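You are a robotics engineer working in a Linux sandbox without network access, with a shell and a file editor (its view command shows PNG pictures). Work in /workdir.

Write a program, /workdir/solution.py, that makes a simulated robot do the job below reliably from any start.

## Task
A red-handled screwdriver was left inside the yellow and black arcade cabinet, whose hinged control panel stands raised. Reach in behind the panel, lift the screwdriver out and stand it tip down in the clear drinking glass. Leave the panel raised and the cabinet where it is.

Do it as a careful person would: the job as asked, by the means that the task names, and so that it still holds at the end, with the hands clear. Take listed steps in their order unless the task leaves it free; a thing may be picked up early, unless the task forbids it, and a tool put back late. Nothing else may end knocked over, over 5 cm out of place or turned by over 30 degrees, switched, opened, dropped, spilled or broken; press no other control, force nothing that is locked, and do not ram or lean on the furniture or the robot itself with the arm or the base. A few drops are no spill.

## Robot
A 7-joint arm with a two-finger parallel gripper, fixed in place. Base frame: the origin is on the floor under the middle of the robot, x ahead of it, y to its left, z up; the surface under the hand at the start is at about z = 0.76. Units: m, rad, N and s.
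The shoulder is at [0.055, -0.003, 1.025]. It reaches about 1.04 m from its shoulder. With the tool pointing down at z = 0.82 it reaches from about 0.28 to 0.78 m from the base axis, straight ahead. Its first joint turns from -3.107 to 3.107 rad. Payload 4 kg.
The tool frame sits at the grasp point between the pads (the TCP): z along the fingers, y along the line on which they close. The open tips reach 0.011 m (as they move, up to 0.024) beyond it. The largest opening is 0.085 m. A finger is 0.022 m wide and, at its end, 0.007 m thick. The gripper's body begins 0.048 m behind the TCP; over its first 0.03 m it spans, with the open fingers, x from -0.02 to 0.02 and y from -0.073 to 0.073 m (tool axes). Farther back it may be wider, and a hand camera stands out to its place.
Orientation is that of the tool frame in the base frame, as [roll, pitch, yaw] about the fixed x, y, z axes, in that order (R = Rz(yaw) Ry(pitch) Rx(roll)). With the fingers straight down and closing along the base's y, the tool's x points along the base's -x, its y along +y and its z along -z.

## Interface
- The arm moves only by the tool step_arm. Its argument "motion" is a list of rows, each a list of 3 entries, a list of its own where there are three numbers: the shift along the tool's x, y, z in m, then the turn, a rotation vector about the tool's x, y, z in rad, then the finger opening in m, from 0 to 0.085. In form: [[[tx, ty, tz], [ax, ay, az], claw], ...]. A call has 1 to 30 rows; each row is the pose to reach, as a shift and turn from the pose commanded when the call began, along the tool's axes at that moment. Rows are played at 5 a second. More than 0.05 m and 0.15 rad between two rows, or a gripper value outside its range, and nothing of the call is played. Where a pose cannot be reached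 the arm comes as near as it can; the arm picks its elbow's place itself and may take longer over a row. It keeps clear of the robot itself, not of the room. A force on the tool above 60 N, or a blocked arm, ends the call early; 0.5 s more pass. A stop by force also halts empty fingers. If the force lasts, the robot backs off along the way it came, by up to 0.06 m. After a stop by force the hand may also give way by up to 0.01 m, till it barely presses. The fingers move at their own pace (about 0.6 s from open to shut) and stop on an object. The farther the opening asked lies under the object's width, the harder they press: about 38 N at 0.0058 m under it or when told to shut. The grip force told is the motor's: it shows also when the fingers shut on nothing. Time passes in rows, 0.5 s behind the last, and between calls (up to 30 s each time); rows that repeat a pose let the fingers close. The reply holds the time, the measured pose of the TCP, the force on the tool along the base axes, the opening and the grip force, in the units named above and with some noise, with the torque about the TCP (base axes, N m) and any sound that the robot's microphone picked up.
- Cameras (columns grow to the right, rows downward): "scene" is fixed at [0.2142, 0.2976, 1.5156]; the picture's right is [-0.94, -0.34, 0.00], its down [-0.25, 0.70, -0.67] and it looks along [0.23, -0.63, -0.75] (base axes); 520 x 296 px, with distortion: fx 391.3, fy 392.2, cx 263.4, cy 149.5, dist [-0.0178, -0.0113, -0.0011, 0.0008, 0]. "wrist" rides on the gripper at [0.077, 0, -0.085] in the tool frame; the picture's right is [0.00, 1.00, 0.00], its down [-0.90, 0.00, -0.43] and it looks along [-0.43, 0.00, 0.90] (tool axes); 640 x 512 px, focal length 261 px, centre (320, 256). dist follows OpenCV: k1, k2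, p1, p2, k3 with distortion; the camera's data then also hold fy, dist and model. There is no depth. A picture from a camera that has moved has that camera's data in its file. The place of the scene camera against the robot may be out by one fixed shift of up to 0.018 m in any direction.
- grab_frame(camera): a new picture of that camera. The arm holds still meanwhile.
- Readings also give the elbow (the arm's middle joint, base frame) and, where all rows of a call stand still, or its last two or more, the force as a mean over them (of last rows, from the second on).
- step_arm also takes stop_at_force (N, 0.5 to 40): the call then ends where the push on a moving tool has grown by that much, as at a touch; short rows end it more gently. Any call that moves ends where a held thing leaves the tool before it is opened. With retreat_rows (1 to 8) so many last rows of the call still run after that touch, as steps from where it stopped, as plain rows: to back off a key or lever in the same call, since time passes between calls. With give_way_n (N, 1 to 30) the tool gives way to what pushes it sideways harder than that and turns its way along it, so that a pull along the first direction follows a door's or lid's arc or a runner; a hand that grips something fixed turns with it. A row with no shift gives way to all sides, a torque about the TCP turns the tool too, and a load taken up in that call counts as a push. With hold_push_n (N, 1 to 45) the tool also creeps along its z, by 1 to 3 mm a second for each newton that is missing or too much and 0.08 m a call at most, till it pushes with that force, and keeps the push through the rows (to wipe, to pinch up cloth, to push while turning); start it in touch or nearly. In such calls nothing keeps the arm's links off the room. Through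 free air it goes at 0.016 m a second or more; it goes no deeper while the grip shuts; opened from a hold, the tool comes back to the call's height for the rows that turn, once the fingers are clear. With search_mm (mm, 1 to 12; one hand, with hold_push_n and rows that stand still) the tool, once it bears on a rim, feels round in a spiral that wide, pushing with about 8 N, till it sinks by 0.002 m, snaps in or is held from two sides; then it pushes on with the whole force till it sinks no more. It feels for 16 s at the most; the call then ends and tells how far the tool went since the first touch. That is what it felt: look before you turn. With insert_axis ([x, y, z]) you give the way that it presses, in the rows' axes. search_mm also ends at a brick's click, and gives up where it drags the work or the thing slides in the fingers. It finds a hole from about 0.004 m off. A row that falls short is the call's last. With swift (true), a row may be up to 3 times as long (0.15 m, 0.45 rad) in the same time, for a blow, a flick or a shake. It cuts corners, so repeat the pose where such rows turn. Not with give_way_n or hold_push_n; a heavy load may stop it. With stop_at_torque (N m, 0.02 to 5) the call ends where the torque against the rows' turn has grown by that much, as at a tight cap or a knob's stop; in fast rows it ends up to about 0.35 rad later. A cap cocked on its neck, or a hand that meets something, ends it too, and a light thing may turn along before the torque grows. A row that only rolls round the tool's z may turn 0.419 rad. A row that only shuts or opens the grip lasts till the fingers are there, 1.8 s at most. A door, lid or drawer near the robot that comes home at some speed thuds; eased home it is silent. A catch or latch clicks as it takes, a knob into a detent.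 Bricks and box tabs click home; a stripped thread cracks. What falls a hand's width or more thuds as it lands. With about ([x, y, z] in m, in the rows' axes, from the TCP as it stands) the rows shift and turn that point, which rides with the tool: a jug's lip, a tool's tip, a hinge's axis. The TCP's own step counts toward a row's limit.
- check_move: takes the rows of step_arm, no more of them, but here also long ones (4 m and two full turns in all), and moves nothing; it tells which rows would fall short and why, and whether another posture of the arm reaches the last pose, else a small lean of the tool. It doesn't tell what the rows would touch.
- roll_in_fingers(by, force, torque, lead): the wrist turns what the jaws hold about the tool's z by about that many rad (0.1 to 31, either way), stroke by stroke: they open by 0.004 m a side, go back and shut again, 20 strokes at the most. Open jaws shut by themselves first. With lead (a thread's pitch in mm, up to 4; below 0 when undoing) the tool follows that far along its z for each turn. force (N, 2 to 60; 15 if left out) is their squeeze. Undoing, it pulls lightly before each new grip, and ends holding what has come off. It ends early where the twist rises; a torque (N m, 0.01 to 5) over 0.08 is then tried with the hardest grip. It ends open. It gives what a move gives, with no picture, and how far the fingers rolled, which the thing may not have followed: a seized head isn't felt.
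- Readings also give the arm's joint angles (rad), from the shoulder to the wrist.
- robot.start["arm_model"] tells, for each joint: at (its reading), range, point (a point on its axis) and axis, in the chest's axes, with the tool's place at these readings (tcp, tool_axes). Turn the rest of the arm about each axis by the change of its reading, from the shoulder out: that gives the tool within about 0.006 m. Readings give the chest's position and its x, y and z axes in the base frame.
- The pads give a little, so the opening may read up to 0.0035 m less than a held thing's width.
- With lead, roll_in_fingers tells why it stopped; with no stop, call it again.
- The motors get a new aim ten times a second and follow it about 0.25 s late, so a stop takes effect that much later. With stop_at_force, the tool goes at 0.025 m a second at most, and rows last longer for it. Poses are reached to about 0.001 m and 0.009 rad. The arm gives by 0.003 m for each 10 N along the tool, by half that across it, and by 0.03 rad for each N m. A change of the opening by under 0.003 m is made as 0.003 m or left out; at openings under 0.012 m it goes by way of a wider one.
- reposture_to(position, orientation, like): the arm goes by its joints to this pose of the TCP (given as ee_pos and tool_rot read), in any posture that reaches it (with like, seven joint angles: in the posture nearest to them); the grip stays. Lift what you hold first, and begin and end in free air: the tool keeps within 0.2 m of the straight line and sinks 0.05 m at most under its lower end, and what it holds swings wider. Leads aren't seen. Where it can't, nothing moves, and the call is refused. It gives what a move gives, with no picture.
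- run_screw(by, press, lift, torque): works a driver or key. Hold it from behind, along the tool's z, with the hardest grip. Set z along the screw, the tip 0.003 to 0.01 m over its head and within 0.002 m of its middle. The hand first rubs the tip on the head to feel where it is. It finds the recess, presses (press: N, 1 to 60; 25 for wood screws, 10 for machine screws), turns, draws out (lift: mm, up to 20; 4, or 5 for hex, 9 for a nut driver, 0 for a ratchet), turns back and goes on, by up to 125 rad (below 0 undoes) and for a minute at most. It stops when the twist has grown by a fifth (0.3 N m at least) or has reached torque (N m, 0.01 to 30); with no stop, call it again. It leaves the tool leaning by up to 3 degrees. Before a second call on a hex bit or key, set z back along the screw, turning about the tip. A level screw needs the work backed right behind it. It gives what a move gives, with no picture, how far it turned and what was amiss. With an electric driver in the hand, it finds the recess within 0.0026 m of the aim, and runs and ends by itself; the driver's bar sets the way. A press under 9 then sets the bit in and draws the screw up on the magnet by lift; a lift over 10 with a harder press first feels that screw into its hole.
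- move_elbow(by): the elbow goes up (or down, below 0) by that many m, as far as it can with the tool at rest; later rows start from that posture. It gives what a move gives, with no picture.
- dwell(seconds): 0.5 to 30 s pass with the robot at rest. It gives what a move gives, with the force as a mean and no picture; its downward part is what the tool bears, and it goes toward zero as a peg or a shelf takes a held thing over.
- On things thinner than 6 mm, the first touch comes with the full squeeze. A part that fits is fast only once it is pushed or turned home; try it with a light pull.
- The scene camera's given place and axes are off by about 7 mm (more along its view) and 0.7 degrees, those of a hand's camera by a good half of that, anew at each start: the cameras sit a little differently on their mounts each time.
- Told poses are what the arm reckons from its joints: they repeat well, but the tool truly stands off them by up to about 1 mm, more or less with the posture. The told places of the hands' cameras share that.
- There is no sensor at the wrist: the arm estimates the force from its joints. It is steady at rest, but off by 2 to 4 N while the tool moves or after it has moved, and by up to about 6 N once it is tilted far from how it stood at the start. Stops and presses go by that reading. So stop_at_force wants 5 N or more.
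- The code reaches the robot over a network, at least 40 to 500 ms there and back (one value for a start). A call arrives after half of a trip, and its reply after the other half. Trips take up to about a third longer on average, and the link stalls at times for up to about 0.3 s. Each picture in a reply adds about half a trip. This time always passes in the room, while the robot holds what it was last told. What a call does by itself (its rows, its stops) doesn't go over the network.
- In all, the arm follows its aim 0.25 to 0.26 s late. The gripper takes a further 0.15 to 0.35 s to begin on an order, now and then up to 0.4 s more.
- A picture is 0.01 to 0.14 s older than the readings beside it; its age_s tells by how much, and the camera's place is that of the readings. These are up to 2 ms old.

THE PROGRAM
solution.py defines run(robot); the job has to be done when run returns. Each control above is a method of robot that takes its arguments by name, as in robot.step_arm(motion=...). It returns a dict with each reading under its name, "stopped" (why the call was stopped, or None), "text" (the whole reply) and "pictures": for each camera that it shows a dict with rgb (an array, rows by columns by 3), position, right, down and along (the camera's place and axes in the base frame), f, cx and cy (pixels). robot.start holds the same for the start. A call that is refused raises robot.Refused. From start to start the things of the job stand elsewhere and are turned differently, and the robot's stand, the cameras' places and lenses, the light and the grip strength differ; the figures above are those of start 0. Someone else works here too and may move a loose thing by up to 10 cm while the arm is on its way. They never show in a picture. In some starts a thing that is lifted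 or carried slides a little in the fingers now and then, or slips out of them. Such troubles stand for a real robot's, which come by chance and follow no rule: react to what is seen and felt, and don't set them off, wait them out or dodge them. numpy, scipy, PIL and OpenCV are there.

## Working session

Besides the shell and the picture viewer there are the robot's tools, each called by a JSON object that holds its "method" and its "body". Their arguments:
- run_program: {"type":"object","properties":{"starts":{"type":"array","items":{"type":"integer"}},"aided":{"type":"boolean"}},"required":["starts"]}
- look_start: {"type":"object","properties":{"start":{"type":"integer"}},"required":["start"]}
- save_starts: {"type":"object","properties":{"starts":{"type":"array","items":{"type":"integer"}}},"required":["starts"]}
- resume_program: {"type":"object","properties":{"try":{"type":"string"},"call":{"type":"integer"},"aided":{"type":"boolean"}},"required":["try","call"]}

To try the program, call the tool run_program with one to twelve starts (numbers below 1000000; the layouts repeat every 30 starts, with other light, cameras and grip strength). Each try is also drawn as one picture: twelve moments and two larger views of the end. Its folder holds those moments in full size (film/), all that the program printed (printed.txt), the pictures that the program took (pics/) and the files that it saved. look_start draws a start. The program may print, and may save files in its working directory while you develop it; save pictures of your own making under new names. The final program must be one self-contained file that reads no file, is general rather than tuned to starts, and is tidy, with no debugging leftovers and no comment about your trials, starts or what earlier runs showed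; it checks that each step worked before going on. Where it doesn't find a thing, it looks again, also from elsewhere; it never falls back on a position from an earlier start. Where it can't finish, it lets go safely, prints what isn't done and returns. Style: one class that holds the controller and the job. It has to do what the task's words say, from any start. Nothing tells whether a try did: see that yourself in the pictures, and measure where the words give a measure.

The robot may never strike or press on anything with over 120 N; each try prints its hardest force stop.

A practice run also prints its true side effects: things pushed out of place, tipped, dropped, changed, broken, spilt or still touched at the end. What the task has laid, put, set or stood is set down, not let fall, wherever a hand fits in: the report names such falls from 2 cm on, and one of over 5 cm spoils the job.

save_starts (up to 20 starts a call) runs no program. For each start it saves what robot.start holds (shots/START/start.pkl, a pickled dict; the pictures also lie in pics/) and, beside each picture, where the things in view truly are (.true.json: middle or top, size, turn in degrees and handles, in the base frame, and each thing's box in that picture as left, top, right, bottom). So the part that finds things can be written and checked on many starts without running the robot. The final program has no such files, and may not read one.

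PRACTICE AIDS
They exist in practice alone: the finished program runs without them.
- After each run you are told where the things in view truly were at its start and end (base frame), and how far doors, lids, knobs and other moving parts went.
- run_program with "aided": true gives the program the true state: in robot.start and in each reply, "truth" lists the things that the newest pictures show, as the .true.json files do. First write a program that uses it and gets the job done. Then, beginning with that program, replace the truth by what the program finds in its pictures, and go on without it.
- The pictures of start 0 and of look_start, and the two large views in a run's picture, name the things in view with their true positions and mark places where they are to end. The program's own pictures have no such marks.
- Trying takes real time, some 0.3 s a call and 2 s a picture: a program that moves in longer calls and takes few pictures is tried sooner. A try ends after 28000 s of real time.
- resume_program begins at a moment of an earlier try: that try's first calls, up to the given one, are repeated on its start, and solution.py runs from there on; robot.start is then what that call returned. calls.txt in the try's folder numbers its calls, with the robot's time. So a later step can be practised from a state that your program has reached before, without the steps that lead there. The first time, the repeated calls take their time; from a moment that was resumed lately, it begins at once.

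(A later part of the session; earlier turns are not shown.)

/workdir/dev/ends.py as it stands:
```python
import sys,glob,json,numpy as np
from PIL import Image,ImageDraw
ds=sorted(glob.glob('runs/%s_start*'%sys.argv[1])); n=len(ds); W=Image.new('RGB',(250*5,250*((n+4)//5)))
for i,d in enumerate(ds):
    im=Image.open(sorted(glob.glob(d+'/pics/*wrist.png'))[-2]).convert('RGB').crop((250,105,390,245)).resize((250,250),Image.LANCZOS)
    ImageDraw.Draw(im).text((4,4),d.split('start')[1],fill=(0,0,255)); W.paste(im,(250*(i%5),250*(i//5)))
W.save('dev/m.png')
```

View /workdir/dev/m.png

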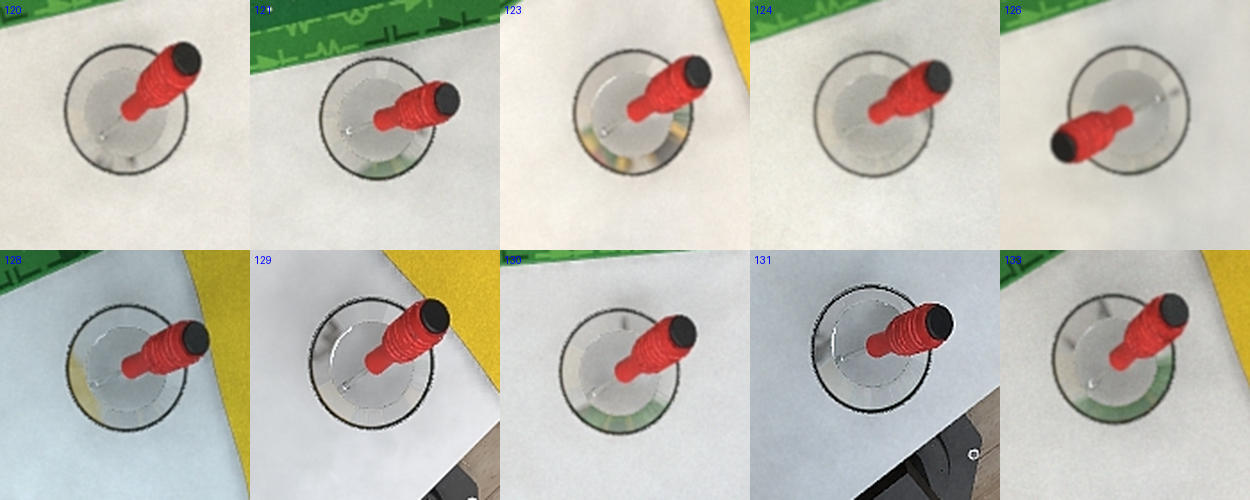

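{"method": "run_program", "body": {"starts": [152,157,162,164,167,169,171,173,175,177]}}

```text
start 152: the program ran to its end; ended at 224 s after 69 calls; force stops 0; side effects: none; picture: runs/024_start152/film.png
truly, at the start (base frame, m): red nut driver middle [0.661, -0.286, 0.793], turned -90.0 degrees; joystick middle [0.526, -0.305, 0.888], turned to -0.9 degrees (shut 0.0, open -12.0); arcade control panel middle [0.601, -0.351, 0.893], turned to 75.0 degrees (shut 0.0, open 75.0); y button middle [0.609, -0.398, 0.914], slid to -0.0 (shut 0.0, open 0.003); x button middle [0.628, -0.431, 0.918], slid to -0.0 (shut 0.0, open 0.003); b button middle [0.616, -0.396, 0.876], slid to -0.0 (shut 0.0, open 0.003); start button middle [0.596, -0.326, 0.811], slid to -0.0 (shut 0.0, open 0.003); a button middle [0.634, -0.429, 0.881], slid to -0.0 (shut 0.0, open 0.003); select button middle [0.625, -0.375, 0.811], slid to -0.0 (shut 0.0, open 0.003); coin button middle [0.629, -0.13, 0.875], slid to -0.0 (shut 0.0, open 0.003); arcade cabinet middle [0.709, -0.297, 0.959], turned -60.0 degrees; microfibre cloth middle [0.352, -0.473, 0.763], its own corners [[0.187, -0.303, 0.763], [0.185, -0.627, 0.764], [0.508, -0.635, 0.765], [0.51, -0.312, 0.767]], 100% lying open; rinsing glass middle [0.255, -0.166, 0.806], turned 10.0 degrees; screen link lead middle [0.736, -0.086, 0.988]; thin white cable middle [0.768, -0.071, 0.865]; task lamp switch middle [0.496, -0.662, 0.788], slid to 0.0 (shut 0.0, open 0.007)
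truly, at the end (base frame, m): red nut driver middle [0.252, -0.172, 0.829], turned -14.0 degrees; beaker top [0.255, -0.166, 0.772], turned 10.0 degrees; joystick middle [0.526, -0.305, 0.888], turned to -0.9 degrees (shut 0.0, open -12.0); arcade control panel middle [0.601, -0.351, 0.893], turned to 75.0 degrees (shut 0.0, open 75.0); y button middle [0.609, -0.398, 0.914], slid to -0.0 (shut 0.0, open 0.003); x button middle [0.628, -0.431, 0.918], slid to -0.0 (shut 0.0, open 0.003); a button middle [0.634, -0.429, 0.881], slid to -0.0 (shut 0.0, open 0.003); arcade cabinet middle [0.709, -0.297, 0.959], turned -60.0 degrees; l button middle [0.648, -0.463, 0.91], slid to -0.0 (shut 0.0, open 0.003); coin button middle [0.629, -0.13, 0.875], slid to -0.0 (shut 0.0, open 0.003); screen link lead middle [0.736, -0.086, 0.988]; microfibre cloth middle [0.352, -0.473, 0.763], its own corners [[0.187, -0.303, 0.763], [0.185, -0.627, 0.764], [0.508, -0.635, 0.765], [0.51, -0.312, 0.767]], 100% lying open; thin white cable middle [0.768, -0.071, 0.865]; rinsing glass middle [0.255, -0.166, 0.806], turned 10.0 degrees; speaker cord middle [0.844, -0.517, 1.056]; barrel plug middle [0.669, -0.033, 0.767], turned -139.0 degrees
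truly, parts that move: joystick turns from 0 (shut) to -12 (open) degrees: -0.9 at the start, -0.9 to -0.9 on the way, -0.9 at the end; arcade control panel turns from 0 (shut) to 75 (open) degrees: 75 at the start, 75 to 75 on the way, 75 at the end; y button slides from 0 (shut) to 3 (open) mm: -0 at the start, -0 to -0 on the way, -0 at the end; x button slides from 0 (shut) to 3 (open) mm: -0 at the start, -0 to -0 on the way, -0 at the end; b button slides from 0 (shut) to 3 (open) mm: -0 at the start, -0 to -0 on the way, -0 at the end; start button slides from 0 (shut) to 3 (open) mm: -0 at the start, -0 to -0 on the way, -0 at the end; a button slides from 0 (shut) to 3 (open) mm: -0 at the start, -0 to -0 on the way, -0 at the end; select button slides from 0 (shut) to 3 (open) mm: -0 at the start, -0 to -0 on the way, -0 at the end
The screwdriver stands tip down in the glass.
The cabinet stands in its place with the panel raised.

start 157: the program ran to its end; ended at 200 s after 68 calls; force stops 0; side effects: none; picture: runs/024_start157/film.png
truly, at the start (base frame, m): red nut driver middle [0.661, -0.236, 0.793], turned -90.0 degrees; microfibre cloth middle [0.352, -0.423, 0.763], its own corners [[0.188, -0.253, 0.763], [0.185, -0.577, 0.764], [0.508, -0.585, 0.765], [0.51, -0.262, 0.767]], 100% lying open; joystick middle [0.526, -0.255, 0.888], turned to -0.9 degrees (shut 0.0, open -12.0); rinsing glass middle [0.397, -0.148, 0.806], turned -15.0 degrees; arcade control panel middle [0.601, -0.301, 0.893], turned to 75.0 degrees (shut 0.0, open 75.0); start button middle [0.596, -0.276, 0.811], slid to -0.0 (shut 0.0, open 0.003); select button middle [0.625, -0.325, 0.811], slid to -0.0 (shut 0.0, open 0.003); task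 lamp switch middle [0.496, -0.612, 0.788], slid to 0.0 (shut 0.0, open 0.007); coin button middle [0.629, -0.08, 0.875], slid to -0.0 (shut 0.0, open 0.003)
truly, at the end (base frame, m): red nut driver middle [0.396, -0.155, 0.829], turned 13.0 degrees; beaker top [0.397, -0.148, 0.772], turned -15.0 degrees; joystick middle [0.526, -0.255, 0.888], turned to -0.9 degrees (shut 0.0, open -12.0); arcade control panel middle [0.601, -0.301, 0.893], turned to 75.0 degrees (shut 0.0, open 75.0); y button middle [0.609, -0.348, 0.914], slid to -0.0 (shut 0.0, open 0.003); x button middle [0.628, -0.381, 0.918], slid to -0.0 (shut 0.0, open 0.003); b button middle [0.616, -0.346, 0.876], slid to -0.0 (shut 0.0, open 0.003); a button middle [0.634, -0.379, 0.881], slid to -0.0 (shut 0.0, open 0.003); l button middle [0.648, -0.413, 0.91], slid to -0.0 (shut 0.0, open 0.003); arcade cabinet middle [0.709, -0.247, 0.959], turned -60.0 degrees; coin button middle [0.629, -0.08, 0.875], slid to -0.0 (shut 0.0, open 0.003); arcade service door middle [0.799, -0.197, 0.962], turned to 0.0 degrees (shut 0.0, open 100.0); rinsing glass middle [0.397, -0.148, 0.806], turned -15.0 degrees; screen link lead middle [0.736, -0.036, 0.988]; microfibre cloth middle [0.352, -0.423, 0.763], its own corners [[0.188, -0.253, 0.763], [0.185, -0.577, 0.764], [0.508, -0.585, 0.765], [0.51, -0.262, 0.767]], 100% lying open; thin white cable middle [0.768, -0.021, 0.865]
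truly, parts that move: joystick turns from 0 (shut) to -12 (open) degrees: -0.9 at the start, -0.9 to -0.9 on the way, -0.9 at the end; arcade control panel turns from 0 (shut) to 75 (open) degrees: 75 at the start, 75 to 75 on the way, 75 at the end; start button slides from 0 (shut) to 3 (open) mm: -0 at the start, -0 to -0 on the way, -0 at the end; select button slides from 0 (shut) to 3 (open) mm: -0 at the start, -0 to -0 on the way, -0 at the end; task lamp switch slides from 0 (shut) to 7 (open) mm: 0 at the start, 0 to 0 on the way, 0 at the end; coin button slides from 0 (shut) to 3 (open) mm: -0 at the start, -0 to -0 on the way, -0 at the end; arcade service door turns from 0 (shut) to 100 (open) degrees: 0 at the start, 0 to 0 on the way, 0 at the end; y button slides from 0 (shut) to 3 (open) mm: -0 at the start, -0 to -0 on the way, -0 at the end
The screwdriver stands tip down in the glass.
The cabinet stands in its place with the panel raised.

start 162: the program ran to its end; ended at 218 s after 71 calls; force stops 0; side effects: none; picture: runs/024_start162/film.png
truly, at the start (base frame, m): red nut driver middle [0.661, -0.536, 0.793], turned -90.0 degrees; beaker top [0.318, -0.431, 0.772], turned -12.0 degrees; rinsing glass middle [0.318, -0.431, 0.806], turned -12.0 degrees; coin button middle [0.628, -0.38, 0.875], slid to -0.0 (shut 0.0, open 0.003); joystick middle [0.526, -0.555, 0.888], turned to -0.9 degrees (shut 0.0, open -12.0); nippers handle middle [0.553, -0.183, 0.767], turned to -0.0 degrees (shut 0.0, open 14.0); blue nippers middle [0.582, -0.192, 0.767], turned -129.0 degrees; circuit board middle [0.609, -0.252, 0.769], turned -38.0 degrees; video plug middle [0.641, -0.225, 0.768], turned -38.0 degrees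; board power plug middle [0.652, -0.241, 0.767], turned -38.0 degrees; barrel plug middle [0.669, -0.283, 0.767], turned -139.0 degrees; arcade control panel middle [0.601, -0.601, 0.893], turned to 75.0 degrees (shut 0.0, open 75.0); board power lead middle [0.68, -0.196, 0.777]; inline switch box middle [0.675, -0.179, 0.768], turned 23.0 degrees
truly, at the end (base frame, m): red nut driver middle [0.318, -0.438, 0.829], turned 17.0 degrees; joystick middle [0.526, -0.555, 0.888], turned to -0.9 degrees (shut 0.0, open -12.0); arcade control panel middle [0.601, -0.601, 0.893], turned to 75.0 degrees (shut 0.0, open 75.0); y button middle [0.609, -0.648, 0.914], slid to -0.0 (shut 0.0, open 0.003); x button middle [0.628, -0.681, 0.918], slid to -0.0 (shut 0.0, open 0.003); b button middle [0.616, -0.646, 0.876], slid to -0.0 (shut 0.0, open 0.003); arcade cabinet middle [0.709, -0.547, 0.959], turned -60.0 degrees; a button middle [0.634, -0.679, 0.881], slid to -0.0 (shut 0.0, open 0.003); l button middle [0.648, -0.713, 0.91], slid to -0.0 (shut 0.0, open 0.003); rinsing glass middle [0.318, -0.431, 0.806], turned -12.0 degrees; microfibre cloth middle [0.352, -0.723, 0.763], its own corners [[0.187, -0.553, 0.763], [0.185, -0.877, 0.764], [0.508, -0.885, 0.765], [0.51, -0.562, 0.767]], 100% lying open; barrel plug middle [0.669, -0.283, 0.767], turned -139.0 degrees; circuit board middle [0.609, -0.252, 0.769], turned -38.0 degrees; board power plug middle [0.652, -0.241, 0.767], turned -38.0 degrees; video plug middle [0.641, -0.225, 0.768], turned -38.0 degrees; blue nippers middle [0.582, -0.192, 0.767], turned -129.0 degrees
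truly, parts that move: coin button slides from 0 (shut) to 3 (open) mm: -0 at the start, -0 to -0 on the way, -0 at the end; joystick turns from 0 (shut) to -12 (open) degrees: -0.9 at the start, -0.9 to -0.9 on the way, -0.9 at the end; nippers handle turns from 0 (shut) to 14 (open) degrees: -0 at the start, -0 to -0 on the way, -0 at the end; arcade control panel turns from 0 (shut) to 75 (open) degrees: 75 at the start, 75 to 75 on the way, 75 at the end; y button slides from 0 (shut) to 3 (open) mm: -0 at the start, -0 to -0 on the way, -0 at the end; x button slides from 0 (shut) to 3 (open) mm: -0 at the start, -0 to -0 on the way, -0 at the end; b button slides from 0 (shut) to 3 (open) mm: -0 at the start, -0 to -0 on the way, -0 at the end; a button slides from 0 (shut) to 3 (open) mm: -0 at the start, -0 to -0 on the way, -0 at the end
The screwdriver stands tip down in the glass.
The cabinet stands in its place with the panel raised.

start 164: the program ran to its end; ended at 228 s after 69 calls; force stops 0; side effects: none; picture: runs/024_start164/film.png
truly, at the start (base frame, m): red nut driver middle [0.661, -0.236, 0.793], turned -90.0 degrees; coin button middle [0.629, -0.08, 0.875], slid to -0.0 (shut 0.0, open 0.003); screen link lead middle [0.736, -0.036, 0.988]; joystick middle [0.526, -0.255, 0.888], turned to -0.9 degrees (shut 0.0, open -12.0); nippers handle middle [0.553, 0.117, 0.767], turned to -0.0 degrees (shut 0.0, open 14.0); circuit board middle [0.609, 0.048, 0.769], turned -38.0 degrees; blue nippers middle [0.582, 0.108, 0.767], turned -129.0 degrees; video plug middle [0.641, 0.075, 0.768], turned -38.0 degrees; board power plug middle [0.652, 0.06, 0.767], turned -38.0 degrees; thin white cable middle [0.768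, -0.021, 0.865]; barrel plug middle [0.669, 0.017, 0.767], turned -139.0 degrees; arcade control panel middle [0.601, -0.301, 0.893], turned to 75.0 degrees (shut 0.0, open 75.0); board power lead middle [0.68, 0.104, 0.777]; arcade cabinet middle [0.709, -0.247, 0.959], turned -60.0 degrees; inline switch box middle [0.675, 0.121, 0.768], turned 23.0 degrees; rinsing glass middle [0.233, -0.192, 0.806], turned -95.0 degrees
truly, at the end (base frame, m): red nut driver middle [0.228, -0.197, 0.829], turned 13.0 degrees; joystick middle [0.526, -0.255, 0.888], turned to -0.9 degrees (shut 0.0, open -12.0); arcade control panel middle [0.601, -0.301, 0.893], turned to 75.0 degrees (shut 0.0, open 75.0); y button middle [0.61, -0.348, 0.914], slid to -0.0 (shut 0.0, open 0.003); x button middle [0.628, -0.381, 0.918], slid to -0.0 (shut 0.0, open 0.003); b button middle [0.616, -0.346, 0.876], slid to -0.0 (shut 0.0, open 0.003); a button middle [0.634, -0.379, 0.881], slid to -0.0 (shut 0.0, open 0.003); l button middle [0.648, -0.413, 0.91], slid to -0.0 (shut 0.0, open 0.003); arcade cabinet middle [0.709, -0.247, 0.959], turned -60.0 degrees; microfibre cloth middle [0.353, -0.423, 0.763], its own corners [[0.188, -0.253, 0.763], [0.185, -0.577, 0.764], [0.508, -0.585, 0.765], [0.51, -0.262, 0.767]], 100% lying open; rinsing glass middle [0.233, -0.192, 0.806], turned -95.0 degrees; barrel plug middle [0.669, 0.017, 0.767], turned -139.0 degrees; circuit board middle [0.609, 0.048, 0.769], turned -38.0 degrees; usb extension cable middle [0.683, -0.527, 0.769], turned 149.0 degrees
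truly, parts that move: coin button slides from 0 (shut) to 3 (open) mm: -0 at the start, -0 to -0 on the way, -0 at the end; joystick turns from 0 (shut) to -12 (open) degrees: -0.9 at the start, -0.9 to -0.9 on the way, -0.9 at the end; nippers handle turns from 0 (shut) to 14 (open) degrees: -0 at the start, -0 to -0 on the way, -0 at the end; arcade control panel turns from 0 (shut) to 75 (open) degrees: 75 at the start, 75 to 75 on the way, 75 at the end; y button slides from 0 (shut) to 3 (open) mm: -0 at the start, -0 to -0 on the way, -0 at the end; b button slides from 0 (shut) to 3 (open) mm: -0 at the start, -0 to -0 on the way, -0 at the end; x button slides from 0 (shut) to 3 (open) mm: -0 at the start, -0 to -0 on the way, -0 at the end; a button slides from 0 (shut) to 3 (open) mm: -0 at the start, -0 to -0 on the way, -0 at the end
The screwdriver stands tip down in the glass.
The cabinet stands in its place with the panel raised.

start 167: the program ran to its end; ended at 284 s after 94 calls; force stops 0; side effects: none; picture: runs/024_start167/film.png
truly, at the start (base frame, m): red nut driver middle [0.661, -0.286, 0.793], turned -90.0 degrees; nippers handle middle [0.553, 0.067, 0.767], turned to -0.0 degrees (shut 0.0, open 14.0); blue nippers middle [0.582, 0.058, 0.767], turned -129.0 degrees; circuit board middle [0.609, -0.002, 0.769], turned -38.0 degrees; screen link lead middle [0.736, -0.086, 0.988]; video plug middle [0.641, 0.025, 0.768], turned -38.0 degrees; board power plug middle [0.652, 0.009, 0.767], turned -38.0 degrees; board power lead middle [0.68, 0.054, 0.777]; inline switch box middle [0.675, 0.071, 0.768], turned 23.0 degrees; barrel plug middle [0.669, -0.033, 0.767], turned -139.0 degrees; board supply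 cord middle [0.672, 0.229, 0.774]; thin white cable middle [0.768, -0.071, 0.865]; arcade power cord middle [0.742, 0.129, 0.777]; blue-tied video cable middle [0.75, 0.128, 0.776], turned 176.0 degrees; joystick middle [0.526, -0.305, 0.888], turned to -0.9 degrees (shut 0.0, open -12.0); white jack plug middle [0.761, 0.058, 0.768], turned 171.0 degrees
truly, at the end (base frame, m): red nut driver middle [0.25, -0.241, 0.83], turned -31.0 degrees; joystick middle [0.526, -0.305, 0.888], turned to -0.9 degrees (shut 0.0, open -12.0); arcade control panel middle [0.601, -0.351, 0.893], turned to 75.0 degrees (shut 0.0, open 75.0); y button middle [0.609, -0.398, 0.914], slid to -0.0 (shut 0.0, open 0.003); x button middle [0.628, -0.431, 0.918], slid to -0.0 (shut 0.0, open 0.003); b button middle [0.616, -0.396, 0.876], slid to -0.0 (shut 0.0, open 0.003); a button middle [0.634, -0.429, 0.881], slid to -0.0 (shut 0.0, open 0.003); arcade cabinet middle [0.709, -0.297, 0.959], turned -60.0 degrees; l button middle [0.648, -0.463, 0.91], slid to -0.0 (shut 0.0, open 0.003); select button middle [0.625, -0.375, 0.811], slid to -0.0 (shut 0.0, open 0.003); rinsing glass middle [0.253, -0.234, 0.806], turned 157.0 degrees; microfibre cloth middle [0.352, -0.473, 0.763], its own corners [[0.187, -0.303, 0.763], [0.185, -0.627, 0.764], [0.508, -0.635, 0.765], [0.51, -0.312, 0.767]], 100% lying open; barrel plug middle [0.669, -0.033, 0.767], turned -139.0 degrees; circuit board middle [0.609, -0.002, 0.769], turned -38.0 degrees; usb extension cable middle [0.683, -0.577, 0.769], turned 149.0 degrees; board power plug middle [0.652, 0.009, 0.767], turned -38.0 degrees
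truly, parts that move: nippers handle turns from 0 (shut) to 14 (open) degrees: -0 at the start, -0 to -0 on the way, -0 at the end; joystick turns from 0 (shut) to -12 (open) degrees: -0.9 at the start, -0.9 to -0.9 on the way, -0.9 at the end; arcade control panel turns from 0 (shut) to 75 (open) degrees: 75 at the start, 75 to 75 on the way, 75 at the end; y button slides from 0 (shut) to 3 (open) mm: -0 at the start, -0 to -0 on the way, -0 at the end; b button slides from 0 (shut) to 3 (open) mm: -0 at the start, -0 to -0 on the way, -0 at the end; x button slides from 0 (shut) to 3 (open) mm: -0 at the start, -0 to -0 on the way, -0 at the end; a button slides from 0 (shut) to 3 (open) mm: -0 at the start, -0 to -0 on the way, -0 at the end; select button slides from 0 (shut) to 3 (open) mm: -0 at the start, -0 to -0 on the way, -0 at the end
The screwdriver slipped out of the fingers.
The screwdriver slipped out of the fingers.
The screwdriver slipped out of the fingers.
The screwdriver stands tip down in the glass.
The cabinet stands in its place with the panel raised.

start 169: the program ran to its end; ended at 254 s after 82 calls; force stops 0; side effects: none; picture: runs/024_start169/film.png
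truly, at the start (base frame, m): red nut driver middle [0.661, -0.236, 0.793], turned -90.0 degrees; beaker top [0.329, -0.175, 0.772], turned -111.0 degrees; screen link lead middle [0.736, -0.036, 0.988]; nippers handle middle [0.553, 0.117, 0.767], turned to -0.0 degrees (shut 0.0, open 14.0); blue nippers middle [0.582, 0.108, 0.767], turned -129.0 degrees; circuit board middle [0.609, 0.048, 0.769], turned -38.0 degrees; video plug middle [0.641, 0.075, 0.768], turned -38.0 degrees; board power plug middle [0.652, 0.059, 0.767], turned -38.0 degrees; board power lead middle [0.68, 0.104, 0.777]; inline switch box middle [0.675, 0.121, 0.768], turned 23.0 degrees; barrel plug middle [0.669, 0.017, 0.767], turned -139.0 degrees; thin white cable middle [0.768, -0.021, 0.865]; joystick middle [0.526, -0.255, 0.888], turned to -0.9 degrees (shut 0.0, open -12.0); board supply cord middle [0.672, 0.279, 0.774]; rinsing glass middle [0.329, -0.175, 0.806], turned -111.0 degrees; arcade power cord middle [0.742, 0.179, 0.777]
truly, at the end (base frame, m): red nut driver middle [0.331, -0.182, 0.83], turned 15.0 degrees; joystick middle [0.526, -0.255, 0.888], turned to -0.9 degrees (shut 0.0, open -12.0); arcade control panel middle [0.601, -0.301, 0.893], turned to 75.0 degrees (shut 0.0, open 75.0); y button middle [0.609, -0.348, 0.914], slid to -0.0 (shut 0.0, open 0.003); x button middle [0.628, -0.381, 0.918], slid to -0.0 (shut 0.0, open 0.003); b button middle [0.616, -0.346, 0.876], slid to -0.0 (shut 0.0, open 0.003); a button middle [0.634, -0.379, 0.881], slid to -0.0 (shut 0.0, open 0.003); l button middle [0.648, -0.413, 0.91], slid to -0.0 (shut 0.0, open 0.003); arcade cabinet middle [0.709, -0.247, 0.959], turned -60.0 degrees; rinsing glass middle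 [0.329, -0.175, 0.806], turned -111.0 degrees; microfibre cloth middle [0.352, -0.423, 0.763], its own corners [[0.188, -0.253, 0.763], [0.185, -0.577, 0.764], [0.508, -0.585, 0.765], [0.51, -0.262, 0.767]], 100% lying open; barrel plug middle [0.669, 0.017, 0.767], turned -139.0 degrees; circuit board middle [0.609, 0.048, 0.769], turned -38.0 degrees; usb extension cable middle [0.683, -0.527, 0.769], turned 149.0 degrees
truly, parts that move: nippers handle turns from 0 (shut) to 14 (open) degrees: -0 at the start, -0 to -0 on the way, -0 at the end; joystick turns from 0 (shut) to -12 (open) degrees: -0.9 at the start, -0.9 to -0.9 on the way, -0.9 at the end; arcade control panel turns from 0 (shut) to 75 (open) degrees: 75 at the start, 75 to 75 on the way, 75 at the end; y button slides from 0 (shut) to 3 (open) mm: -0 at the start, -0 to -0 on the way, -0 at the end; x button slides from 0 (shut) to 3 (open) mm: -0 at the start, -0 to -0 on the way, -0 at the end; a button slides from 0 (shut) to 3 (open) mm: -0 at the start, -0 to -0 on the way, -0 at the end; coin button slides from 0 (shut) to 3 (open) mm: -0 at the start, -0 to -0 on the way, -0 at the end; b button slides from 0 (shut) to 3 (open) mm: -0 at the start, -0 to -0 on the way, -0 at the end
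The screwdriver slipped out of the fingers.
The screwdriver stands tip down in the glass.
The cabinet stands in its place with the panel raised.

start 171: the program ran to its end; ended at 254 s after 83 calls; force stops 0; side effects: none; picture: runs/024_start171/film.png
truly, at the start (base frame, m): red nut driver middle [0.661, -0.236, 0.793], turned -90.0 degrees; coin button middle [0.629, -0.08, 0.875], slid to -0.0 (shut 0.0, open 0.003); joystick middle [0.526, -0.255, 0.888], turned to -0.9 degrees (shut 0.0, open -12.0); arcade control panel middle [0.601, -0.301, 0.893], turned to 75.0 degrees (shut 0.0, open 75.0); screen link lead middle [0.736, -0.036, 0.988]; arcade cabinet middle [0.709, -0.247, 0.959], turned -60.0 degrees; y button middle [0.61, -0.348, 0.914], slid to -0.0 (shut 0.0, open 0.003); b button middle [0.616, -0.346, 0.876], slid to -0.0 (shut 0.0, open 0.003); x button middle [0.628, -0.381, 0.918], slid to -0.0 (shut 0.0, open 0.003); thin white cable middle [0.768, -0.021, 0.865]; a button middle [0.634, -0.379, 0.881], slid to -0.0 (shut 0.0, open 0.003); circuit board middle [0.609, 0.048, 0.769], turned -38.0 degrees; barrel plug middle [0.669, 0.017, 0.767], turned -139.0 degrees; board power plug middle [0.652, 0.06, 0.767], turned -38.0 degrees; blue nippers middle [0.582, 0.108, 0.767], turned -129.0 degrees; video plug middle [0.641, 0.075, 0.768], turned -38.0 degrees
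truly, at the end (base frame, m): red nut driver middle [0.228, -0.1, 0.83], turned -81.0 degrees; joystick middle [0.526, -0.255, 0.888], turned to -0.9 degrees (shut 0.0, open -12.0); arcade control panel middle [0.601, -0.301, 0.893], turned to 75.0 degrees (shut 0.0, open 75.0); y button middle [0.61, -0.348, 0.914], slid to -0.0 (shut 0.0, open 0.003); x button middle [0.628, -0.381, 0.918], slid to -0.0 (shut 0.0, open 0.003); b button middle [0.616, -0.346, 0.876], slid to -0.0 (shut 0.0, open 0.003); a button middle [0.634, -0.379, 0.881], slid to -0.0 (shut 0.0, open 0.003); l button middle [0.648, -0.413, 0.91], slid to -0.0 (shut 0.0, open 0.003); arcade cabinet middle [0.709, -0.247, 0.959], turned -60.0 degrees; microfibre cloth middle [0.353, -0.423, 0.763], its own corners [[0.188, -0.253, 0.763], [0.185, -0.577, 0.764], [0.508, -0.585, 0.765], [0.51, -0.262, 0.767]], 100% lying open; rinsing glass middle [0.232, -0.094, 0.806], turned -169.0 degrees; barrel plug middle [0.669, 0.017, 0.767], turned -139.0 degrees; circuit board middle [0.609, 0.048, 0.769], turned -38.0 degrees; usb extension cable middle [0.683, -0.527, 0.769], turned 149.0 degrees; board power plug middle [0.652, 0.06, 0.767], turned -38.0 degrees
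truly, parts that move: coin button slides from 0 (shut) to 3 (open) mm: -0 at the start, -0 to -0 on the way, -0 at the end; joystick turns from 0 (shut) to -12 (open) degrees: -0.9 at the start, -0.9 to -0.9 on the way, -0.9 at the end; arcade control panel turns from 0 (shut) to 75 (open) degrees: 75 at the start, 75 to 75 on the way, 75 at the end; y button slides from 0 (shut) to 3 (open) mm: -0 at the start, -0 to -0 on the way, -0 at the end; b button slides from 0 (shut) to 3 (open) mm: -0 at the start, -0 to -0 on the way, -0 at the end; x button slides from 0 (shut) to 3 (open) mm: -0 at the start, -0 to -0 on the way, -0 at the end; a button slides from 0 (shut) to 3 (open) mm: -0 at the start, -0 to -0 on the way, -0 at the end; nippers handle turns from 0 (shut) to 14 (open) degrees: -0 at the start, -0 to -0 on the way, -0 at the end
The screwdriver slipped out of the fingers.
The screwdriver stands tip down in the glass.
The cabinet stands in its place with the panel raised.

start 173: the program ran to its end; ended at 206 s after 68 calls; force stops 0; side effects: none; picture: runs/024_start173/film.png
truly, at the start (base frame, m): red nut driver middle [0.661, -0.286, 0.793], turned -90.0 degrees; beaker top [0.339, -0.19, 0.772], turned 82.0 degrees; microfibre cloth middle [0.352, -0.473, 0.763], its own corners [[0.187, -0.303, 0.763], [0.185, -0.627, 0.764], [0.508, -0.635, 0.765], [0.51, -0.312, 0.767]], 100% lying open; rinsing glass middle [0.339, -0.19, 0.806], turned 82.0 degrees; joystick middle [0.526, -0.305, 0.888], turned to -0.9 degrees (shut 0.0, open -12.0); arcade control panel middle [0.601, -0.351, 0.893], turned to 75.0 degrees (shut 0.0, open 75.0)
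truly, at the end (base frame, m): red nut driver middle [0.337, -0.197, 0.83], turned 10.0 degrees; joystick middle [0.526, -0.305, 0.888], turned to -0.9 degrees (shut 0.0, open -12.0); arcade control panel middle [0.601, -0.351, 0.893], turned to 75.0 degrees (shut 0.0, open 75.0); y button middle [0.609, -0.398, 0.914], slid to -0.0 (shut 0.0, open 0.003); x button middle [0.628, -0.431, 0.918], slid to -0.0 (shut 0.0, open 0.003); a button middle [0.634, -0.429, 0.881], slid to -0.0 (shut 0.0, open 0.003); arcade cabinet middle [0.709, -0.297, 0.959], turned -60.0 degrees; l button middle [0.648, -0.463, 0.91], slid to -0.0 (shut 0.0, open 0.003); coin button middle [0.629, -0.13, 0.875], slid to -0.0 (shut 0.0, open 0.003); screen link lead middle [0.736, -0.086, 0.988]; rinsing glass middle [0.339, -0.19, 0.806], turned 82.0 degrees; microfibre cloth middle [0.352, -0.473, 0.763], its own corners [[0.187, -0.303, 0.763], [0.185, -0.627, 0.764], [0.508, -0.635, 0.765], [0.51, -0.312, 0.767]], 100% lying open; thin white cable middle [0.768, -0.071, 0.865]; speaker cord middle [0.844, -0.517, 1.056]; barrel plug middle [0.669, -0.033, 0.767], turned -139.0 degrees; circuit board middle [0.609, -0.002, 0.769], turned -38.0 degrees
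truly, parts that move: joystick turns from 0 (shut) to -12 (open) degrees: -0.9 at the start, -0.9 to -0.9 on the way, -0.9 at the end; arcade control panel turns from 0 (shut) to 75 (open) degrees: 75 at the start, 75 to 75 on the way, 75 at the end; start button slides from 0 (shut) to 3 (open) mm: -0 at the start, -0 to -0 on the way, -0 at the end; coin button slides from 0 (shut) to 3 (open) mm: -0 at the start, -0 to -0 on the way, -0 at the end; select button slides from 0 (shut) to 3 (open) mm: -0 at the start, -0 to -0 on the way, -0 at the end; y button slides from 0 (shut) to 3 (open) mm: -0 at the start, -0 to -0 on the way, -0 at the end; b button slides from 0 (shut) to 3 (open) mm: -0 at the start, -0 to -0 on the way, -0 at the end; x button slides from 0 (shut) to 3 (open) mm: -0 at the start, -0 to -0 on the way, -0 at the end
The screwdriver stands tip down in the glass.
The cabinet stands in its place with the panel raised.

start 175: the program ran to its end; ended at 262 s after 81 calls; force stops 0; side effects: none; picture: runs/024_start175/film.png
truly, at the start (base frame, m): red nut driver middle [0.186, 0.711, 0.793], turned 0.0 degrees; beaker top [0.018, 0.365, 0.772], turned 49.0 degrees; joystick middle [0.205, 0.576, 0.888], turned to -0.9 degrees (shut 0.0, open -12.0); microfibre cloth middle [0.373, 0.403, 0.763], its own corners [[0.203, 0.238, 0.763], [0.527, 0.235, 0.764], [0.535, 0.558, 0.765], [0.212, 0.56, 0.767]], 100% lying open; y button middle [0.298, 0.66, 0.914], slid to -0.0 (shut 0.0, open 0.003); arcade control panel middle [0.251, 0.651, 0.893], turned to 75.0 degrees (shut 0.0, open 75.0); x button middle [0.331, 0.678, 0.918], slid to -0.0 (shut 0.0, open 0.003); b button middle [0.296, 0.666, 0.876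], slid to -0.0 (shut 0.0, open 0.003); a button middle [0.329, 0.684, 0.881], slid to -0.0 (shut 0.0, open 0.003); l button middle [0.363, 0.698, 0.91], slid to -0.0 (shut 0.0, open 0.003); rinsing glass middle [0.018, 0.365, 0.806], turned 49.0 degrees; start button middle [0.226, 0.646, 0.811], slid to -0.0 (shut 0.0, open 0.003); r button middle [0.361, 0.704, 0.872], slid to -0.0 (shut 0.0, open 0.003); select button middle [0.275, 0.675, 0.811], slid to -0.0 (shut 0.0, open 0.003)
truly, at the end (base frame, m): red nut driver middle [0.019, 0.358, 0.829], turned 56.0 degrees; beaker top [0.018, 0.365, 0.772], turned 49.0 degrees; joystick middle [0.205, 0.576, 0.888], turned to -0.9 degrees (shut 0.0, open -12.0); arcade control panel middle [0.251, 0.651, 0.893], turned to 75.0 degrees (shut 0.0, open 75.0); y button middle [0.298, 0.66, 0.914], slid to -0.0 (shut 0.0, open 0.003); x button middle [0.331, 0.678, 0.918], slid to -0.0 (shut 0.0, open 0.003); a button middle [0.329, 0.684, 0.881], slid to -0.0 (shut 0.0, open 0.003); l button middle [0.363, 0.698, 0.91], slid to -0.0 (shut 0.0, open 0.003); arcade cabinet middle [0.197, 0.759, 0.959], turned 30.0 degrees; coin button middle [0.03, 0.679, 0.875], slid to -0.0 (shut 0.0, open 0.003); screen link lead middle [-0.014, 0.786, 0.988]; microfibre cloth middle [0.373, 0.403, 0.763], its own corners [[0.203, 0.238, 0.763], [0.527, 0.235, 0.764], [0.535, 0.558, 0.765], [0.212, 0.56, 0.767]], 100% lying open; rinsing glass middle [0.018, 0.365, 0.806], turned 49.0 degrees; speaker cord middle [0.417, 0.894, 1.056]; thin white cable middle [-0.029, 0.818, 0.865]; usb extension cable middle [0.477, 0.733, 0.769], turned -121.0 degrees
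truly, parts that move: joystick turns from 0 (shut) to -12 (open) degrees: -0.9 at the start, -0.9 to -0.9 on the way, -0.9 at the end; y button slides from 0 (shut) to 3 (open) mm: -0 at the start, -0 to -0 on the way, -0 at the end; arcade control panel turns from 0 (shut) to 75 (open) degrees: 75 at the start, 75 to 75 on the way, 75 at the end; x button slides from 0 (shut) to 3 (open) mm: -0 at the start, -0 to -0 on the way, -0 at the end; b button slides from 0 (shut) to 3 (open) mm: -0 at the start, -0 to -0 on the way, -0 at the end; a button slides from 0 (shut) to 3 (open) mm: -0 at the start, -0 to -0 on the way, -0 at the end; l button slides from 0 (shut) to 3 (open) mm: -0 at the start, -0 to -0 on the way, -0 at the end; start button slides from 0 (shut) to 3 (open) mm: -0 at the start, -0 to -0 on the way, -0 at the end
The screwdriver slipped out of the fingers.
The screwdriver stands tip down in the glass.
The cabinet stands in its place with the panel raised.

start 177: the program ran to its end; ended at 260 s after 83 calls; force stops 0; side effects: none; picture: runs/024_start177/film.png
truly, at the start (base frame, m): red nut driver middle [0.775, 0.442, 0.793], turned -45.0 degrees; beaker top [0.549, 0.307, 0.772], turned -110.0 degrees; rinsing glass middle [0.549, 0.307, 0.806], turned -110.0 degrees; joystick middle [0.694, 0.333, 0.888], turned to -0.9 degrees (shut 0.0, open -12.0); arcade control panel middle [0.779, 0.354, 0.893], turned to 75.0 degrees (shut 0.0, open 75.0); coin button middle [0.642, 0.529, 0.875], slid to -0.0 (shut 0.0, open 0.003); microfibre cloth middle [0.69, 0.092, 0.763], its own corners [[0.453, 0.095, 0.763], [0.681, -0.135, 0.764], [0.915, 0.087, 0.765], [0.688, 0.317, 0.767]], 100% lying open;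 start button middle [0.758, 0.368, 0.811], slid to -0.0 (shut 0.0, open 0.003); b button middle [0.822, 0.332, 0.876], slid to -0.0 (shut 0.0, open 0.003); arcade cabinet middle [0.817, 0.468, 0.959], turned -15.0 degrees; circuit board middle [0.537, 0.606, 0.769], turned 7.0 degrees
truly, at the end (base frame, m): red nut driver middle [0.554, 0.303, 0.829], turned -155.0 degrees; beaker top [0.549, 0.307, 0.772], turned -110.0 degrees; joystick middle [0.694, 0.333, 0.888], turned to -0.9 degrees (shut 0.0, open -12.0); arcade control panel middle [0.779, 0.354, 0.893], turned to 75.0 degrees (shut 0.0, open 75.0); y button middle [0.818, 0.327, 0.914], slid to -0.0 (shut 0.0, open 0.003); x button middle [0.855, 0.316, 0.918], slid to -0.0 (shut 0.0, open 0.003); a button middle [0.858, 0.322, 0.881], slid to -0.0 (shut 0.0, open 0.003); l button middle [0.891, 0.308, 0.91], slid to -0.0 (shut 0.0, open 0.003); arcade cabinet middle [0.817, 0.468, 0.959], turned -15.0 degrees; rinsing glass middle [0.549, 0.307, 0.806], turned -110.0 degrees; microfibre cloth middle [0.69, 0.092, 0.763], its own corners [[0.453, 0.095, 0.763], [0.681, -0.135, 0.764], [0.915, 0.087, 0.765], [0.688, 0.317, 0.767]], 100% lying open; usb extension cable middle [0.997, 0.252, 0.769], turned -166.0 degrees; barrel plug middle [0.602, 0.627, 0.767], turned -94.0 degrees; circuit board middle [0.537, 0.606, 0.769], turned 7.0 degrees
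truly, parts that move: joystick turns from 0 (shut) to -12 (open) degrees: -0.9 at the start, -0.9 to -0.9 on the way, -0.9 at the end; arcade control panel turns from 0 (shut) to 75 (open) degrees: 75 at the start, 75 to 75 on the way, 75 at the end; coin button slides from 0 (shut) to 3 (open) mm: -0 at the start, -0 to -0 on the way, -0 at the end; start button slides from 0 (shut) to 3 (open) mm: -0 at the start, -0 to -0 on the way, -0 at the end; b button slides from 0 (shut) to 3 (open) mm: -0 at the start, -0 to -0 on the way, -0 at the end; y button slides from 0 (shut) to 3 (open) mm: -0 at the start, -0 to -0 on the way, -0 at the end; x button slides from 0 (shut) to 3 (open) mm: -0 at the start, -0 to -0 on the way, -0 at the end; a button slides from 0 (shut) to 3 (open) mm: -0 at the start, -0 to -0 on the way, -0 at the end
The screwdriver slipped out of the fingers.
The screwdriver stands tip down in the glass.
The cabinet stands in its place with the panel raised.
```

```bash
cd /workdir && python dev/ends.py 024; for d in runs/023_start* runs/024_start*; do echo -n "$(basename $d):$(grep -c slipped $d/printed.txt) "; done; echo; cat runs/02[34]_start*/printed.txt | sort | uniq -c; md5sum solution.py runs/024_start177/solution.py runs/023_start120/solution.py; grep -n "#" solution.py | cut -c1-130; echo; ls -d runs/*_start* | sed 's/_start.*//' | uniq -c | tail -12
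```

```text
023_start120:3 023_start121:0 023_start123:0 023_start124:0 023_start126:3 023_start128:0 023_start129:5 023_start130:0 023_start131:0 023_start133:2 024_start152:0 024_start157:0 024_start162:0 024_start164:0 024_start167:3 024_start169:1 024_start171:1 024_start173:0 024_start175:1 024_start177:1 
     20 The cabinet stands in its place with the panel raised.
     20 The screwdriver slipped out of the fingers.
     20 The screwdriver stands tip down in the glass.
8c439153e1a1a0f82496158d7b65f55e  solution.py
8c439153e1a1a0f82496158d7b65f55e  runs/024_start177/solution.py
8c439153e1a1a0f82496158d7b65f55e  runs/023_start120/solution.py
22:FAR = 0.06  # clearances beyond this are all alike
24:# The robot.
28:PAD = 0.011  # half the width of a finger
29:EMPTY, WIDEST = 0.0012, 0.085  # openings
32:MOUNT_SPREAD = np.repeat([0.0025, 0.004], 3)  # how far the camera may sit off that: shift and turn
33:POSE_SPREAD = np.repeat([0.0004, 0.001], 3)  # how far the tool may stand off its told pose
34:FINGER_ROW = 278  # the fingers hide the wrist picture below this row
36:# The screwdriver: radius along its length, from the rear end.
41:SHRINK = 0.35  # pixels by which its red outline lies inside the true one
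43:HOLDS = {HANDLE_HOLD: 0.0, NECK: 0.001, 0.069: 0.001, 0.09: 0.002, 0.108: 0.003}  # place: clearance it costs
45:# The glass.
48:# The cabinet's solids: an outline in (u, z) and its extent in v.
56:    ([(-0.003, 0.822), (-0.0257, 0.9645), (-0.0306, 0.9636), (-0.008, 0.821)], -0.163, 0.163),  # panel
57:    ([(0.0042, 0.9246), (0.0121, 0.8769), (-0.011, 0.873), (-0.019, 0.921)], 0.054, 0.1142),  # its switch box
58:    ([(-0.025, 0.91), (-0.082, 0.903), (-0.078, 0.873), (-0.015, 0.88)], 0.068, 0.1),  # joystick
59:    ([(-0.002, 0.934), (0.01, 0.862), (-0.026, 0.856), (-0.038, 0.928)], -0.128, -0.022),  # buttons
60:    ([(0.008, 0.76), (0.008, 0.822), (-0.012, 0.822), (-0.012, 0.76)], -0.165, 0.165),  # front board
62:      (0.3, 1.155), (0.3, 0.8827)], -0.165, 0.165),  # screen, marquee and all behind them
68:# Its paint. Faces across it: (u, z) to (u, z), extent in v, yellow or black.
78:# Patches on both side walls: extent in u, extent in z, yellow or black.
83:# Straight edges of the yellow paint: from, to, and the direction in which the yellow lies.
101:MAP = np.stack(np.mgrid[-1:1:MAP_STEP, -1:1:MAP_STEP], axis=-1)  # cells of the table's plane
104:# ---------------------------------------------------------------------------------- geometry
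302:        self.mount = np.zeros(6)  # how the wrist camera truly sits: shift and turn
303:        self.cabinet = None  # x and y of its origin, and its heading
304:        self.glass = None  # x and y of its middle
305:        self.driver = None  # the screwdriver where it was last seen lying
306:        self.held = None  # the screwdriver in tool coordinates, while it is held
307:        self.pick = None  # of the last pick-up: the way of the empty hand, that of the lift, and the opening
308:        self.bare = np.zeros(MAP.shape[:2], bool)  # where the table was seen to be bare
310:    # ------------------------------------------------------------------------------ moving
416:    # ----------------------------------------------------------------------------- looking
466:    # ------------------------------------------------------------------------- the cabinet
617:    # --------------------------------------------------------------- the glass and the table
689:    # --------------------------------------------------------------- seeing the screwdriver
723:        x = np.zeros(6)  # shift, swing of the axis and shrinking of the outline
807:    # ------------------------------------------------------------------------------ grasping
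955:        if self.held and self.state["stopped"]:  # caught on something
980:    # ------------------------------------------------------------------------- laying it down
1031:    # ----------------------------------------------------------------- standing it in the glass
1092:    # ------------------------------------------------------------------------------- the job

      1 runs/013
      1 runs/014
      1 runs/015
      3 runs/016
      8 runs/017
      7 runs/018
      1 runs/019
      8 runs/020
      8 runs/021
      1 runs/022
     10 runs/023
     10 runs/024
```

View /workdir/dev/m.png

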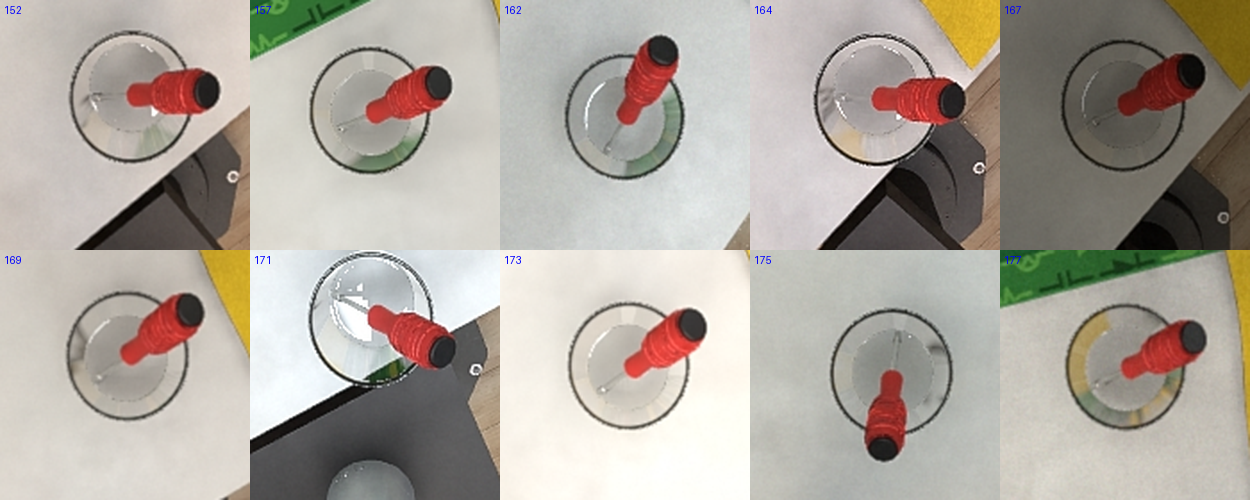

